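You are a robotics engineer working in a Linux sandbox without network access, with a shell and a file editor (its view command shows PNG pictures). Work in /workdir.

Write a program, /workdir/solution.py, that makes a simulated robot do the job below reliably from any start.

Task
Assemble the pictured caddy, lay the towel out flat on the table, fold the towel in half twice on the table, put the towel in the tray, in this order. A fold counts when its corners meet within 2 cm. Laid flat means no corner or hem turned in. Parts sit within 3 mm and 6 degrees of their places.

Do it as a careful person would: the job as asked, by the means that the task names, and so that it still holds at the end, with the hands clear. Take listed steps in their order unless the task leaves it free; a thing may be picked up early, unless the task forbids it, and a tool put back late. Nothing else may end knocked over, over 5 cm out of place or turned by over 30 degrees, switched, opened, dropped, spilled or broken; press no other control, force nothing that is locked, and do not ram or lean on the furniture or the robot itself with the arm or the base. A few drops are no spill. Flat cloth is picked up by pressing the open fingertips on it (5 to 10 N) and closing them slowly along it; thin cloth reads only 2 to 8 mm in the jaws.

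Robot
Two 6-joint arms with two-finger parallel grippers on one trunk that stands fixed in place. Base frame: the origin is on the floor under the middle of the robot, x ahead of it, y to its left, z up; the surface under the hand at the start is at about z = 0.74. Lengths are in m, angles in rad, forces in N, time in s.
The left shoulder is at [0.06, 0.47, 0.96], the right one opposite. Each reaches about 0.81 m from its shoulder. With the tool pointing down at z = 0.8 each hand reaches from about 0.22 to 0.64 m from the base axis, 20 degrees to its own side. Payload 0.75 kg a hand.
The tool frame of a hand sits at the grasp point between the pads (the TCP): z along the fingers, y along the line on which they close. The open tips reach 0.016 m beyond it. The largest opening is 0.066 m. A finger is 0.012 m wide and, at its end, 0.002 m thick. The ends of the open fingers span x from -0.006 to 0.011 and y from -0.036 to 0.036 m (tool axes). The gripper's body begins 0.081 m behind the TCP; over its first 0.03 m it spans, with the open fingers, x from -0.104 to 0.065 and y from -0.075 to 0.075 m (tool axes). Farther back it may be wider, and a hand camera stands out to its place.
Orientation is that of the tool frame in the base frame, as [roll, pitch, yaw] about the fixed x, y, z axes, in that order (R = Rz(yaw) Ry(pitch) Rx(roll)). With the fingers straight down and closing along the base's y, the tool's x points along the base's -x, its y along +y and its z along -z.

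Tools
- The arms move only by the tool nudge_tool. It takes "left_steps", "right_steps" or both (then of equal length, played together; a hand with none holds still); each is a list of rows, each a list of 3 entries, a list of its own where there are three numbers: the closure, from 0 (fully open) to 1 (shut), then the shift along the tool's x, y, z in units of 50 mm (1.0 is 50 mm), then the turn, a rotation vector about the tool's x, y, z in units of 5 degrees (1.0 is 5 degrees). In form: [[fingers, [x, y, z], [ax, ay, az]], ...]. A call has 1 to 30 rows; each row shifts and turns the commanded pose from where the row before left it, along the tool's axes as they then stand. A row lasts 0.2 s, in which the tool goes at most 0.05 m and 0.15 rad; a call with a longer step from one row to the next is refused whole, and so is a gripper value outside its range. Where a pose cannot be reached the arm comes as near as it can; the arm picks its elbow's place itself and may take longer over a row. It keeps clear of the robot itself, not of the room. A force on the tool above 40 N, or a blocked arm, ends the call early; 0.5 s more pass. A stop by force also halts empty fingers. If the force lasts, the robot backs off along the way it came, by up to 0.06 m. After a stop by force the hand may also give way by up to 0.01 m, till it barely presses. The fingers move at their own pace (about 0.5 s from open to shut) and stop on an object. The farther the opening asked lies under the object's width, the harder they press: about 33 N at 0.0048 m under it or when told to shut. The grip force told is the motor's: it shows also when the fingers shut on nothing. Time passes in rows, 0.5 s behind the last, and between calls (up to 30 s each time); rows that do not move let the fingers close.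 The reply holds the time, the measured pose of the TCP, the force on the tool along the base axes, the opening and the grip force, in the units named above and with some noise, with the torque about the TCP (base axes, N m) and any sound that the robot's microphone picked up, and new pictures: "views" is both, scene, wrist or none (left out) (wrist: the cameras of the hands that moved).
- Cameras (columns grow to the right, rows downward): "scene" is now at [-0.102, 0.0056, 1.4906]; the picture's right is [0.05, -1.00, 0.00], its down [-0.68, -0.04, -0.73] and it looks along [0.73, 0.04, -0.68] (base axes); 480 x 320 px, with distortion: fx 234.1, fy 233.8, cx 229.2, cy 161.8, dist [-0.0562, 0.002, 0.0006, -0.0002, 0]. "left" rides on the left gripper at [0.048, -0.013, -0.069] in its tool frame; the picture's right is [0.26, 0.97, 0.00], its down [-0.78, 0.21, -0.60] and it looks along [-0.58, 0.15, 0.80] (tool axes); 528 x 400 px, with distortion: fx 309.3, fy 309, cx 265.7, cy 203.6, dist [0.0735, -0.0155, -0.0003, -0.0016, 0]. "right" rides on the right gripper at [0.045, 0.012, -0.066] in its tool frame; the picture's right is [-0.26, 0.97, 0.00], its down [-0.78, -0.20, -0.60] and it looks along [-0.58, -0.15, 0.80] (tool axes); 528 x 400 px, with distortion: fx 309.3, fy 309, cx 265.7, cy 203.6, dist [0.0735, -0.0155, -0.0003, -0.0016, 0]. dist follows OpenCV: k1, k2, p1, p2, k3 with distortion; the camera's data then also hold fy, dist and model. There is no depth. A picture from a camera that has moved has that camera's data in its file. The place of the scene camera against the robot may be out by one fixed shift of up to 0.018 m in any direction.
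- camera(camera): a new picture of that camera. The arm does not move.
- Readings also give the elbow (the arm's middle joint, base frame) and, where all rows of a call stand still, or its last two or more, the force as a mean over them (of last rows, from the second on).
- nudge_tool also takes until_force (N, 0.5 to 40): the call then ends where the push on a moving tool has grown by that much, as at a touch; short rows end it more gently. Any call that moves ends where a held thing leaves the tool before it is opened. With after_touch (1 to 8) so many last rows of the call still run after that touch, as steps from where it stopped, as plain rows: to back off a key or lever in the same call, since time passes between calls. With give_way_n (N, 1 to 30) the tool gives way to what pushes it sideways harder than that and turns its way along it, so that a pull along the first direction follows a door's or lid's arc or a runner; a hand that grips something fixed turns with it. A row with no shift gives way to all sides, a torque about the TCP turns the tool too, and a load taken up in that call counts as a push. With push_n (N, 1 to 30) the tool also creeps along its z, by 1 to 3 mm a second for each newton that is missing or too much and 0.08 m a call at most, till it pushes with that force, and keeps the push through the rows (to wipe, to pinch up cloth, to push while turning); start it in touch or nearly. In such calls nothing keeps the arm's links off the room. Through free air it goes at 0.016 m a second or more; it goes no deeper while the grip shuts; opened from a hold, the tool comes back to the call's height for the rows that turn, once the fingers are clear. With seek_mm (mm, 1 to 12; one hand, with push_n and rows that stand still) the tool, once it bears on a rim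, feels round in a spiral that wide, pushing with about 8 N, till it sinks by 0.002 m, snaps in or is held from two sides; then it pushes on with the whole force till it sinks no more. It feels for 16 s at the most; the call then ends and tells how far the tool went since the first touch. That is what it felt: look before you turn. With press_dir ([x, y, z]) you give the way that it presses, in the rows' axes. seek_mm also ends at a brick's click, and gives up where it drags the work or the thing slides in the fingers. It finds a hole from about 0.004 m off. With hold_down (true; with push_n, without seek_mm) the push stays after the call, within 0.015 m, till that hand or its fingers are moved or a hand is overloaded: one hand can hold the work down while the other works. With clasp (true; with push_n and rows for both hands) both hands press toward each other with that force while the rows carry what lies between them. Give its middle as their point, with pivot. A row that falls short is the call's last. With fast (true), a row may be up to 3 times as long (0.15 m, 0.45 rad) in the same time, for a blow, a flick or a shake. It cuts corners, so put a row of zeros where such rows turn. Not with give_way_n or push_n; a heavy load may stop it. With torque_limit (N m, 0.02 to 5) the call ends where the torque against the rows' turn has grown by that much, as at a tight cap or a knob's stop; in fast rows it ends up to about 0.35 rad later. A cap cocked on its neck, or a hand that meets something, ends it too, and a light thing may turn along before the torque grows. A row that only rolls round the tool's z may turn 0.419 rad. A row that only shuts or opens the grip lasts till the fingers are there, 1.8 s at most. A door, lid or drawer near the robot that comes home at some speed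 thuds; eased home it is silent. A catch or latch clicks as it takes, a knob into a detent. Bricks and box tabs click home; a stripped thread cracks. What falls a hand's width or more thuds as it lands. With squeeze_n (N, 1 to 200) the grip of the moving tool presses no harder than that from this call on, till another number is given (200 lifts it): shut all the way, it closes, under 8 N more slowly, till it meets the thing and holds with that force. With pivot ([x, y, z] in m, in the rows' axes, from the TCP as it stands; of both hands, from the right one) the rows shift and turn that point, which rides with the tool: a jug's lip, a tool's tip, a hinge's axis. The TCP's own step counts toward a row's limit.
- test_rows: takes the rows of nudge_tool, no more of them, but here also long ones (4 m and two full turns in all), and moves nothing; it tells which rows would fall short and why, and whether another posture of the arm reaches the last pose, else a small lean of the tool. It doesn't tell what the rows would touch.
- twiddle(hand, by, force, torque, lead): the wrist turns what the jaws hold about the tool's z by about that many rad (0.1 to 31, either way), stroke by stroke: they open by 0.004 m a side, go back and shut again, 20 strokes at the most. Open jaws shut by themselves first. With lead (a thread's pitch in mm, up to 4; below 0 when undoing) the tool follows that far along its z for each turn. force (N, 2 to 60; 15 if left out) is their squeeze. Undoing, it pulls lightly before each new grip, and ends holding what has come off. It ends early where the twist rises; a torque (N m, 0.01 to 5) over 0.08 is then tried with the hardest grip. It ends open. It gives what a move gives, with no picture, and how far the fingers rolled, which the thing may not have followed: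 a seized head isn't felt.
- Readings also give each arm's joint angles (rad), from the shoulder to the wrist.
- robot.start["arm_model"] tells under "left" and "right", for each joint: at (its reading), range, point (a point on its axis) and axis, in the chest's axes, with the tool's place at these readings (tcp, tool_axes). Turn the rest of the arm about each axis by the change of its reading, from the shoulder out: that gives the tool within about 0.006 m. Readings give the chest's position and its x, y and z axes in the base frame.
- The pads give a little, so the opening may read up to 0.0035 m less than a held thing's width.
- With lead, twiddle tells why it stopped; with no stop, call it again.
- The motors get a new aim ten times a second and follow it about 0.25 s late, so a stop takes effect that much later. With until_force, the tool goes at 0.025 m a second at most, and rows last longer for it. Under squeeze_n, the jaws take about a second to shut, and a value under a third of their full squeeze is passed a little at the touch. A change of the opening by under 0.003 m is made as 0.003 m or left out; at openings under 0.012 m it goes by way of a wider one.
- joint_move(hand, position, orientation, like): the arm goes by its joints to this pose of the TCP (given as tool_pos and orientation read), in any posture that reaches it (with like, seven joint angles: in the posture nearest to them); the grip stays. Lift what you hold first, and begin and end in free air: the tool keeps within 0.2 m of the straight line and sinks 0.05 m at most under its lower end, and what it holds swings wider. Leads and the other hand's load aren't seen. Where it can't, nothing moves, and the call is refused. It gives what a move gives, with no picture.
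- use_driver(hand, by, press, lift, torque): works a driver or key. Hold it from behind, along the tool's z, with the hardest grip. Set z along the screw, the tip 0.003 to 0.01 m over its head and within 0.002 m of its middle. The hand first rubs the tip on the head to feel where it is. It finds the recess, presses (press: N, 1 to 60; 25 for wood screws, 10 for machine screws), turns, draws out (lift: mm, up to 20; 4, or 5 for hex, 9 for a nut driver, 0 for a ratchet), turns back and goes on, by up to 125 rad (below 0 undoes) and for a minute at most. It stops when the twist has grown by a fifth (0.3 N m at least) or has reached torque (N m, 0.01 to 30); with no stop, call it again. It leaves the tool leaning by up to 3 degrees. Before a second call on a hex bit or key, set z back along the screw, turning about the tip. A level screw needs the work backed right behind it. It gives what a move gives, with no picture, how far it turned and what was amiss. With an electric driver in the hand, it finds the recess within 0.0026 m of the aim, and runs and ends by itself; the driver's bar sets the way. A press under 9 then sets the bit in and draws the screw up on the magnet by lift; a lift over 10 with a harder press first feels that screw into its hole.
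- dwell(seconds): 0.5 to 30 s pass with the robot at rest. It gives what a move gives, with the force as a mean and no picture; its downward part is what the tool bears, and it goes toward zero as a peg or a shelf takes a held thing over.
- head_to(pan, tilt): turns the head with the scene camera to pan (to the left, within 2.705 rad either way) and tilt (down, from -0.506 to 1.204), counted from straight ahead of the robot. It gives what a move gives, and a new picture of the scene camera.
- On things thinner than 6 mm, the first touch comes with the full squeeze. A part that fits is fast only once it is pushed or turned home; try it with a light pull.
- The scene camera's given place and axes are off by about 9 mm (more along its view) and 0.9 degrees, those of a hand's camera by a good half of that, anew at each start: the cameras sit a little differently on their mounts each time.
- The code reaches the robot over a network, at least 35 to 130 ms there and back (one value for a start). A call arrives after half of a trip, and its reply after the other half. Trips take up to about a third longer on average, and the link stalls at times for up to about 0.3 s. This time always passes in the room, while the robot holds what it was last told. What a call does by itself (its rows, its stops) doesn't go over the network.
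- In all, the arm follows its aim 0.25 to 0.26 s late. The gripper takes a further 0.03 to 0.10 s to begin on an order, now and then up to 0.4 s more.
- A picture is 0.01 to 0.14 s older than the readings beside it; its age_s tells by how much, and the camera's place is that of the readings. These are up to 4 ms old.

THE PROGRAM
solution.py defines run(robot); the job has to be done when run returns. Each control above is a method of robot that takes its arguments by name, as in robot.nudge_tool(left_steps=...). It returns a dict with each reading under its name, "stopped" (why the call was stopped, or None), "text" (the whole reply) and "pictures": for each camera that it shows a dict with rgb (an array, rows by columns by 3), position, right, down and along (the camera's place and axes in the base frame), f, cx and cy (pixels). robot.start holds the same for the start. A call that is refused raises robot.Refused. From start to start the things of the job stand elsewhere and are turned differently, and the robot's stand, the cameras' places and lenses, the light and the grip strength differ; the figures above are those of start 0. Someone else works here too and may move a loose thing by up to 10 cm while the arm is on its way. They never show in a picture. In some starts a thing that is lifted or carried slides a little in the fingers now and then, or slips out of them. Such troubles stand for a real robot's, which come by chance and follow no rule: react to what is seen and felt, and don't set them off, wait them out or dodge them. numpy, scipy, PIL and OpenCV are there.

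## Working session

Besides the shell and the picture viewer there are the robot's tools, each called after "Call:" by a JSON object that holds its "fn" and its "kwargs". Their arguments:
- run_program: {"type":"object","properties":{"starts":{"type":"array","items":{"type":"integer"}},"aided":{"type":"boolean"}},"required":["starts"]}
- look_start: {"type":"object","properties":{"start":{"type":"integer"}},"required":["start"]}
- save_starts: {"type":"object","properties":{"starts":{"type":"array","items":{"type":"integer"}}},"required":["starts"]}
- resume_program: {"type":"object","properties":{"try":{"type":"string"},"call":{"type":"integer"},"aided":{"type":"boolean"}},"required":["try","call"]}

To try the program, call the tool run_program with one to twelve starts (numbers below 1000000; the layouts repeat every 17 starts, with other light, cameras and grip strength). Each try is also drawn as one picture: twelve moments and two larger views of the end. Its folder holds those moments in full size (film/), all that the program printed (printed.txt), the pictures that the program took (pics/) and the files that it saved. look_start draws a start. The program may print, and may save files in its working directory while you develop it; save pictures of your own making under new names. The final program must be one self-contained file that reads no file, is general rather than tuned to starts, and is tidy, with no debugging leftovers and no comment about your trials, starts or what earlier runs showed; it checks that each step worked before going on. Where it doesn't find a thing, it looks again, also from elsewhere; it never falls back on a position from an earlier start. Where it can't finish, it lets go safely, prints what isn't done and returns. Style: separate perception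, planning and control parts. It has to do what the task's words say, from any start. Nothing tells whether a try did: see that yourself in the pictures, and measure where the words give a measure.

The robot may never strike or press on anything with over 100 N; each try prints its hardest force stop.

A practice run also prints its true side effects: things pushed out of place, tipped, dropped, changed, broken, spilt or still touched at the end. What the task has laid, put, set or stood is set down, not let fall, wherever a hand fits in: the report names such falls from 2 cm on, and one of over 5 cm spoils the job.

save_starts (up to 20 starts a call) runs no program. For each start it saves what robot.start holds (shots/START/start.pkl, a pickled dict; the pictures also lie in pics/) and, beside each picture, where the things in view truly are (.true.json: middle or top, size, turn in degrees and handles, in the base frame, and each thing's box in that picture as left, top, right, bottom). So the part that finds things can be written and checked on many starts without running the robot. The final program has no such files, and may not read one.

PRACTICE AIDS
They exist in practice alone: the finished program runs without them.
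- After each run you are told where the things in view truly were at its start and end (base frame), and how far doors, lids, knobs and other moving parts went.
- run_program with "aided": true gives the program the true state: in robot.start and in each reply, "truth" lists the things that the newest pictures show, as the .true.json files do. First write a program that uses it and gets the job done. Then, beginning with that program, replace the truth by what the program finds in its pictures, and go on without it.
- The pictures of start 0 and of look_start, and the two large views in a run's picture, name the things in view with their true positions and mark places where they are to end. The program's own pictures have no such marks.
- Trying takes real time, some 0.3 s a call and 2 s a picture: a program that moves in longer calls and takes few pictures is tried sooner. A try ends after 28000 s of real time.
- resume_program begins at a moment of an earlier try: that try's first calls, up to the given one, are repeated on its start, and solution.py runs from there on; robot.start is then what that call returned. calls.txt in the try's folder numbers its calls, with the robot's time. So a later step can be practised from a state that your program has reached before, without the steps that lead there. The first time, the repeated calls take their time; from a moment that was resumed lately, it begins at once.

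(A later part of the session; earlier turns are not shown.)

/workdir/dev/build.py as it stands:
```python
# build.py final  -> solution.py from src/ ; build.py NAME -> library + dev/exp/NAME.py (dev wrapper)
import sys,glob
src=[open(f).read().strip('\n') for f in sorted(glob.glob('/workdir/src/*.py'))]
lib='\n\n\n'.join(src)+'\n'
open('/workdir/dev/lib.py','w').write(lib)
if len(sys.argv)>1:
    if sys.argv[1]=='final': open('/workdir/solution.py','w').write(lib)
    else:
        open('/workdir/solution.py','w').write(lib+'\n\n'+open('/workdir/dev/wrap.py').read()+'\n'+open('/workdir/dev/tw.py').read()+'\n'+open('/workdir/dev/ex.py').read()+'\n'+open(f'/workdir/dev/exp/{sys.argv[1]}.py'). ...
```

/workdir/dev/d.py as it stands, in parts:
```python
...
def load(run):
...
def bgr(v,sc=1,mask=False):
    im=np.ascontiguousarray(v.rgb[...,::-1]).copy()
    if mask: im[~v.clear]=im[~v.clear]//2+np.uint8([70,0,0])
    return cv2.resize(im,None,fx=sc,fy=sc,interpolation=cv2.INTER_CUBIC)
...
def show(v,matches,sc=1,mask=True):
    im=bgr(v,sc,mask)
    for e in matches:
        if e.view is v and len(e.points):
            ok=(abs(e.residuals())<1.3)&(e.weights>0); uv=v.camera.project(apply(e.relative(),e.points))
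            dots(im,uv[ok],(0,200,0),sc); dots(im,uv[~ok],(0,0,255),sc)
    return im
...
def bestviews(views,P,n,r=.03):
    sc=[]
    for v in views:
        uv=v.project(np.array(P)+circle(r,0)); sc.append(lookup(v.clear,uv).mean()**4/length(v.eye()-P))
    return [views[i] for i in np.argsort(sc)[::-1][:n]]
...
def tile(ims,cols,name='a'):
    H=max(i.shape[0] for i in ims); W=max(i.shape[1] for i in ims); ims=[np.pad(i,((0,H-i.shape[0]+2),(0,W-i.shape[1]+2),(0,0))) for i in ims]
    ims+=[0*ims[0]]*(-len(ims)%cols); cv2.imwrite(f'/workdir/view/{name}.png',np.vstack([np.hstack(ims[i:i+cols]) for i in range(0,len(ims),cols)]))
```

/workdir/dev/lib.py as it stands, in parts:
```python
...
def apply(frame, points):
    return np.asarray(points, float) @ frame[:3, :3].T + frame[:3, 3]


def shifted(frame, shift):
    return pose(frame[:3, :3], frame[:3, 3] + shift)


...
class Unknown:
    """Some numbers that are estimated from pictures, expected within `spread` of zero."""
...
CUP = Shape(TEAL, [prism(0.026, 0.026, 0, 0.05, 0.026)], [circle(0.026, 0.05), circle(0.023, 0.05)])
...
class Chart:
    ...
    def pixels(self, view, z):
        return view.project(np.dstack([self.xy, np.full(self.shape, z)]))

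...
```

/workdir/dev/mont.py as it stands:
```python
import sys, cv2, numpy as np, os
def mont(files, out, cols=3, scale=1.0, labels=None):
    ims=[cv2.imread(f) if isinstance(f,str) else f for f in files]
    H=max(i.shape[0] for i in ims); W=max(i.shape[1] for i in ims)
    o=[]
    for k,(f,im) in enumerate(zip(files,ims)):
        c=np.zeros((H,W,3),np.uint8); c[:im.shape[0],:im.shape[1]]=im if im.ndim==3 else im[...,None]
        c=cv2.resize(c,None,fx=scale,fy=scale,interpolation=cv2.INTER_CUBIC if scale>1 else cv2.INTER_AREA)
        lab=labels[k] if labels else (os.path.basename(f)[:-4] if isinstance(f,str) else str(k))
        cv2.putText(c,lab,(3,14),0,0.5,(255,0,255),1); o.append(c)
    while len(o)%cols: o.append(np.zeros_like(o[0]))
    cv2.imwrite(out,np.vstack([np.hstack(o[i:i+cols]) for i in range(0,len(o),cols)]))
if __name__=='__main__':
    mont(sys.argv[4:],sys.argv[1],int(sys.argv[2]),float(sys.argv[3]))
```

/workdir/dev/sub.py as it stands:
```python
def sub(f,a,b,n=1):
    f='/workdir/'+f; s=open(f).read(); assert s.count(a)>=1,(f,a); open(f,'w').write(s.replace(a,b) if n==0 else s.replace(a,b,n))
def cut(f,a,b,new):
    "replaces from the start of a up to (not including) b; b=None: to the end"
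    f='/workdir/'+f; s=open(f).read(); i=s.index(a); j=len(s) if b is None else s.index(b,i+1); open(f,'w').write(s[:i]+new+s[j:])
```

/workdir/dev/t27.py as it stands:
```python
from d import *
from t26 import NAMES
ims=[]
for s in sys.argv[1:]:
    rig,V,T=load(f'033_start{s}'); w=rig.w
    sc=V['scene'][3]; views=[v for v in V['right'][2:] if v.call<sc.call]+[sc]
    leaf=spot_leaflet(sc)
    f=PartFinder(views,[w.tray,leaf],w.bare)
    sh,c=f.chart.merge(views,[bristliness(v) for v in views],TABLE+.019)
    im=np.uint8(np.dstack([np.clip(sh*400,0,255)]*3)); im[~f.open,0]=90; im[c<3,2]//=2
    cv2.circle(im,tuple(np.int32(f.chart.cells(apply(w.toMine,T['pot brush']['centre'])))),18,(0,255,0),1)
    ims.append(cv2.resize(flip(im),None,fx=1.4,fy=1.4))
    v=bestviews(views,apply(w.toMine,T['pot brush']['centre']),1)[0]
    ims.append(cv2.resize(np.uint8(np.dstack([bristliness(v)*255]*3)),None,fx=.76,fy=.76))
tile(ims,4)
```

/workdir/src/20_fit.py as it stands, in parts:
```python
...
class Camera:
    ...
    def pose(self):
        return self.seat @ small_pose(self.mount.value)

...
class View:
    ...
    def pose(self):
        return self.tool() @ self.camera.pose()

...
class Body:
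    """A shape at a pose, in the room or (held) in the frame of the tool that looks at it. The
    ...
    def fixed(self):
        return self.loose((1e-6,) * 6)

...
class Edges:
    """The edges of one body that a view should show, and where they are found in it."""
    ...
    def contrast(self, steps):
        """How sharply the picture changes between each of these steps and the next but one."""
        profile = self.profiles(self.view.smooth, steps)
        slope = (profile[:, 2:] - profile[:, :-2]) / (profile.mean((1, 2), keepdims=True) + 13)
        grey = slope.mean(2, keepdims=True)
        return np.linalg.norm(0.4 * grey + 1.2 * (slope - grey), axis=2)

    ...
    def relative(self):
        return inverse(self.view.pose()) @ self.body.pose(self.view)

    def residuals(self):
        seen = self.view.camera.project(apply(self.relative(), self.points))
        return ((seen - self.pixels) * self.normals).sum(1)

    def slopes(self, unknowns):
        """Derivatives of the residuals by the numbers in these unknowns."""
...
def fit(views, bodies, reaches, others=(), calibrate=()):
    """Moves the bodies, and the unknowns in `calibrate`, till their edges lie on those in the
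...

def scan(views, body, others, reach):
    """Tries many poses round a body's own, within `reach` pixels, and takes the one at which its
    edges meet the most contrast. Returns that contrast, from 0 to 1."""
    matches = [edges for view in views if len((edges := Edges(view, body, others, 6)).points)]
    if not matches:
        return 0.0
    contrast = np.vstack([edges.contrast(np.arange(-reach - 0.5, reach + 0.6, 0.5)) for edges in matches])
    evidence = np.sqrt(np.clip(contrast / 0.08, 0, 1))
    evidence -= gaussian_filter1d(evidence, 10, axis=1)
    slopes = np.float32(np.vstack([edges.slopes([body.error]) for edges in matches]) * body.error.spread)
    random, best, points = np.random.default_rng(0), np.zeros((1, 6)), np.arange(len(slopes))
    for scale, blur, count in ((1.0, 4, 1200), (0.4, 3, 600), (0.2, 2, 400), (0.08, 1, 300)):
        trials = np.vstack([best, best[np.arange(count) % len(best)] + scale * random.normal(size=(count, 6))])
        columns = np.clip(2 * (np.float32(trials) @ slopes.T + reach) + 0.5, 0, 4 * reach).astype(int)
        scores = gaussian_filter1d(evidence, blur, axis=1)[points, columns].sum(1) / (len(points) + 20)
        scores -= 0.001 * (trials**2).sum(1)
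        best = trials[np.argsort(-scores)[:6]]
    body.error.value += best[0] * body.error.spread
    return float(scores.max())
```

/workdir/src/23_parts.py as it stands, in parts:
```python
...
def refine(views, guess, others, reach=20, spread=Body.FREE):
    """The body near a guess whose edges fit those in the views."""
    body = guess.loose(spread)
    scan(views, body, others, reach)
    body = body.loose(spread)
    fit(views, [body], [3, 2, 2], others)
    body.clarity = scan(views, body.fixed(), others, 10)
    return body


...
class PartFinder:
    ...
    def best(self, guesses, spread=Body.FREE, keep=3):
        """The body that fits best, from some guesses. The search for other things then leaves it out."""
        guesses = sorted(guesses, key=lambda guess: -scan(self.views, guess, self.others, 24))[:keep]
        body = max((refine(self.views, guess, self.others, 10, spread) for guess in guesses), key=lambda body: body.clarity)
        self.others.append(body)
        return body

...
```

```bash
cd /workdir/dev; sed -i 's/w.bare)/w.bare,np.array([.52,w.tray.place[1]-.28]))/' t27.py; cat >> t27.py <<'E'
print(T['caddy leaflet'],leaf.place,leaf.yaw)
ims.append(show(sc,fit([sc],[leaf.fixed()],[2]),2,False)[:400,400:900])
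ims+=[bgr(v,.76) for v in bestviews(views,apply(w.toMine,T['pot brush']['centre']),3)]
tile(ims,3)
E
python t27.py 12
```

```text
{'name': 'caddy leaflet', 'centre': [0.793, -0.189, 0.873], 'size': [0.42, 0.193, 0.265], 'yaw': -103.0, 'tilt': 0, 'foot_top_z': [0.74, 1.005]} [ 0.736 -0.176  0.74 ] -0.2400000000000001
```

View /workdir/view/a.png

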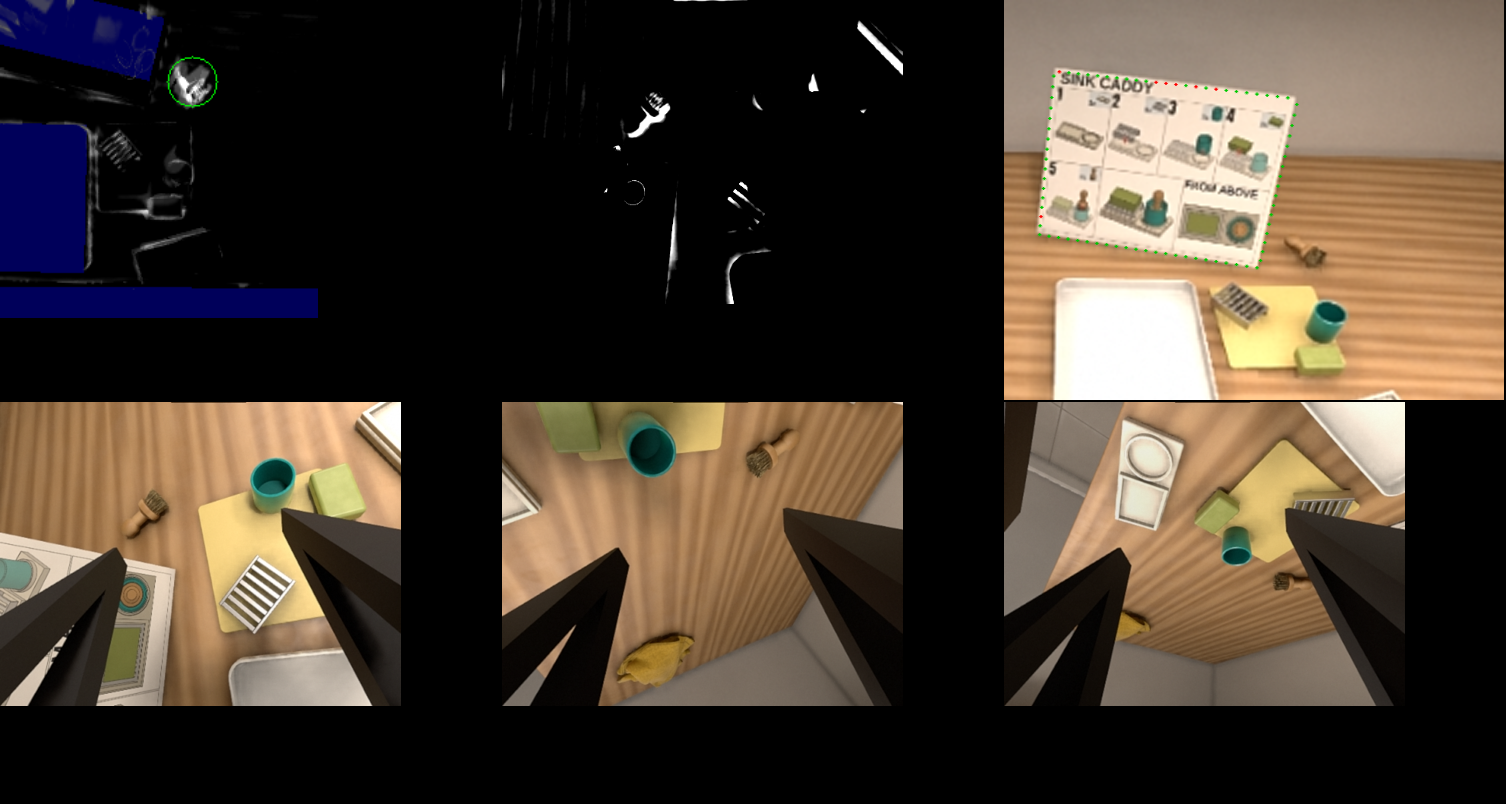

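```bash
cd /workdir/dev; cat > t28.py <<'E'
from d import *
ims=[]
for s in sys.argv[1:]:
    rig,V,T=load(f'033_start{s}'); w=rig.w
    sc=V['scene'][3]; t=T['brush cup']; cup=Body(CUP,shifted(pose(),apply(w.toMine,t['centre'])-[0,0,.025]))
    B=[b.fixed() for b in (w.tray,w.near_edge,w.left_edge,cup)]
    m=fit([sc],B,[2]); print(s,rig.camera.mount.value,[round(b.support,2) for b in B])
    if s in('12','3'): ims.append(show(sc,m,2,False))
tile(ims,2)
E
python t28.py 0 2 3 4 6 7 9 11 12 13 14 16
```

```text
0 [-0.016 -0.012  0.008  0.011 -0.008 -0.009] [0.65, 0.92, 0.71, 0.64]
2 [-0.006  0.003  0.002 -0.    -0.002  0.008] [0.66, 0.92, 0.71, 0.55]
3 [-0.016  0.003 -0.013  0.006 -0.011  0.01 ] [0.7, 0.93, 0.77, 0.48]
4 [ 0.001 -0.002  0.    -0.001  0.005  0.009] [0.67, 0.93, 0.74, 0.61]
6 [-0.021  0.007  0.002  0.002 -0.002  0.024] [0.64, 0.92, 0.74, 0.59]
7 [-0.002  0.002  0.001  0.014  0.007 -0.009] [0.67, 0.93, 0.76, 0.52]
9 [-0.019  0.022 -0.017 -0.005  0.006  0.031] [0.71, 0.93, 0.75, 0.65]
11 [-0.012 -0.008 -0.002 -0.005 -0.001  0.005] [0.77, 0.92, 0.71, 0.68]
12 [-0.006  0.015  0.013  0.001 -0.012  0.045] [0.64, 0.0, 0.78, 0.35]
13 [-0.018  0.013  0.007 -0.001 -0.001 -0.007] [0.71, 0.93, 0.75, 0.71]
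14 [ 0.002  0.003 -0.019  0.003  0.005  0.023] [0.65, 0.93, 0.75, 0.54]
16 [-0.     0.003 -0.003  0.005  0.009  0.006] [0.74, 0.93, 0.71, 0.75]
```

View /workdir/view/a.png

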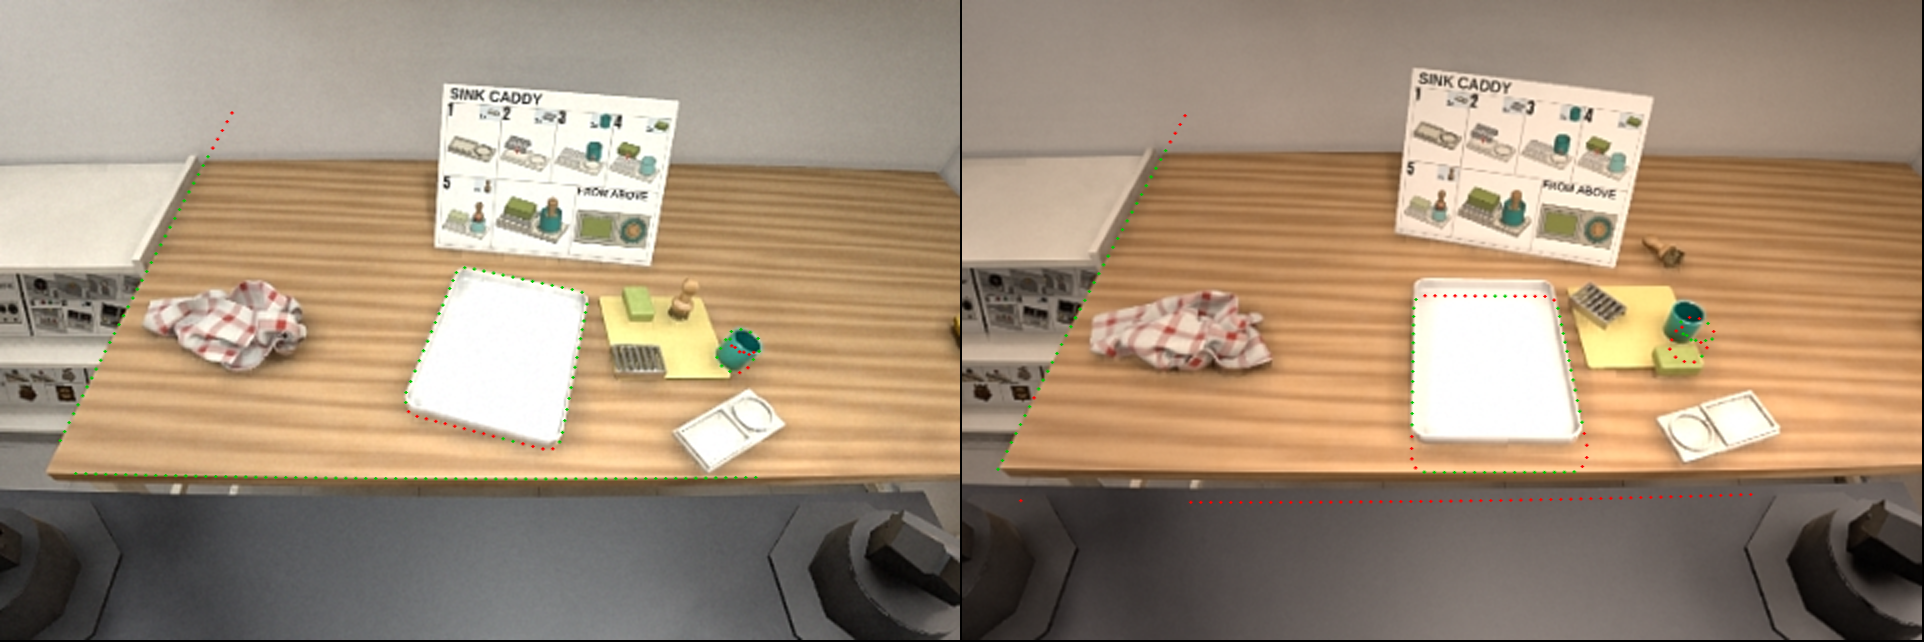

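```bash
cd /workdir/dev; cat > e.py <<'E'
from sub import *
sub('src/20_fit.py','''def scan(views, body, others, reach):
    """Tries many poses round a body's own, within `reach` pixels, and takes the one at which its
    edges meet the most contrast. Returns that contrast, from 0 to 1."""
    matches = [edges for view in views if len((edges := Edges(view, body, others, 6)).points)]
''','''def scan(views, bodies, unknown, reach, others=()):
    """Tries many values for the six numbers of an unknown, and takes those at which the bodies'
    edges meet the most contrast, within `reach` pixels. Returns how much that stands out."""
    matches = [Edges(view, body, [*bodies, *others], 6) for view in views for body in bodies]
    matches = [edges for edges in matches if len(edges.points)]
''')
sub('src/20_fit.py','edges.slopes([body.error]) for edges in matches]) * body.error.spread)','edges.slopes([unknown]) for edges in matches]) * unknown.spread)')
sub('src/20_fit.py','    body.error.value += best[0] * body.error.spread','    unknown.value += best[0] * unknown.spread')
sub('src/23_parts.py','    scan(views, body, others, reach)','    scan(views, [body], body.error, reach, others)')
sub('src/23_parts.py','scan(views, body.fixed(), others, 10)','scan(views, [body], Unknown(*np.zeros(6)), 10, others)')
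sub('src/23_parts.py','-scan(self.views, guess, self.others, 24)','-scan(self.views, [guess], guess.error, 24, self.others)')
E
python e.py; python build.py; cat > t28.py <<'E'
from d import *
for s in sys.argv[1:]:
    rig,V,T=load(f'033_start{s}'); w=rig.w; old=rig.camera.mount.value.copy()
    sc=V['scene'][2]; B=[b.fixed() for b in (w.tray,w.near_edge,w.left_edge)]
    rig.camera.mount.value[:]=0
    c=scan([sc],B,rig.camera.mount,20); m=fit([sc],B,[3,2,2],calibrate=[rig.camera.mount])
    e=[x for x in m if x.body is B[0]][0]; r=e.residuals(); low=e.points[:,2]<.01
    print(s,rig.camera.mount.value,round(c,2),[round(b.support,2) for b in B],round(np.median(r[low]),2),round(np.median(r[~low]),2))
    # taper from hand views
    m=fit(V['left'][2:]+V['right'][2:11],[B[0]],[4]); o=[]
    for lo in (True,False):
        r=np.concatenate([(e.residuals()*np.linalg.norm(apply(e.relative(),e.points),axis=1)/309*1000)[((e.points[:,2]<.01)==lo)&(e.weights>0)] for e in m if len(e.points)])
        o.append(np.histogram(r,np.arange(-5,5.1,1))[0])
    print('   ',*o)
E
python t28.py 0 2 3 4 6 7 9 11 12 13 14 16
```

```text
0 [-0.016 -0.012  0.008  0.011 -0.008 -0.009] 0.22 [0.65, 0.92, 0.71] 2.55 -0.23
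    [  2  19  18  88 108 178  43  15   8  19] [  0   0   4  80 406 310  51  14   1   1]
2 [-0.006  0.003  0.002  0.    -0.002  0.008] 0.22 [0.66, 0.92, 0.71] 0.5 -0.03
    [  0   1   1   5 166 258 116  20   0  10] [  0   0   4  26 579 378  59   1   3   3]
3 [-0.016  0.004 -0.013  0.006 -0.01   0.01 ] 0.25 [0.69, 0.93, 0.77] 2.72 -0.11
    [ 16   8  24  32 160 168  71  23  14  27] [  0  10  29  20 486 379  33   8   5   2]
4 [ 0.001 -0.002  0.    -0.001  0.005  0.009] 0.24 [0.66, 0.93, 0.74] 0.38 -0.05
    [  0   2   9  19 163 256  56   9   4   2] [  0   0   1   9 437 357  21   2   0   1]
6 [-0.021  0.007  0.002  0.002 -0.002  0.024] 0.22 [0.64, 0.92, 0.74] 1.01 -0.07
    [  1   6  29  25 112 153  59  31  17  13] [  0   0   2  32 493 310  33   3   3   0]
7 [-0.002  0.002  0.001  0.014  0.007 -0.009] 0.23 [0.67, 0.93, 0.76] 1.62 -0.08
    [  1   0   2   7 147 276  71  35   7   0] [  0   0  11  30 409 274  90  11   4   3]
9 [-0.019  0.022 -0.017 -0.005  0.006  0.031] 0.22 [0.68, 0.93, 0.75] 1.41 0.06
    [  0  10  15  10  94 296  73  48  35   0] [  0   0   0  20 454 404  39  10   5   0]
11 [-0.012 -0.008 -0.002 -0.005 -0.001  0.005] 0.23 [0.75, 0.92, 0.71] 0.01 -0.05
    [  4  11  49  10  94 212  61  16  17   8] [  0   0  17  74 464 326  62  23   7   0]
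12 [-0.017  0.012  0.003  0.002  0.009  0.017] 0.23 [0.67, 0.93, 0.75] 2.75 -0.12
    [  1   9  16  43  54 171 133  40  12   0] [  0   0  30  50 532 357  84  15  14  13]
13 [-0.018  0.013  0.007 -0.002 -0.001 -0.007] 0.21 [0.71, 0.93, 0.71] 0.05 -0.03
    [  7  22  34  37 116 254  98  22  18  13] [  0   2  14  94 494 247 100  27   1   2]
14 [ 0.002  0.003 -0.019  0.003  0.005  0.023] 0.24 [0.65, 0.93, 0.75] 1.66 -0.03
    [  0   9  17  65 119 251  55  41  17   5] [  0   2   5  45 435 286  51  10   4   0]
16 [-0.     0.003 -0.003  0.005  0.008  0.006] 0.23 [0.72, 0.93, 0.71] 0.5 -0.04
    [  7  26  84  59 111 183  67  22  18  32] [  0   2   3  22 494 375  31  14   6   2]
```

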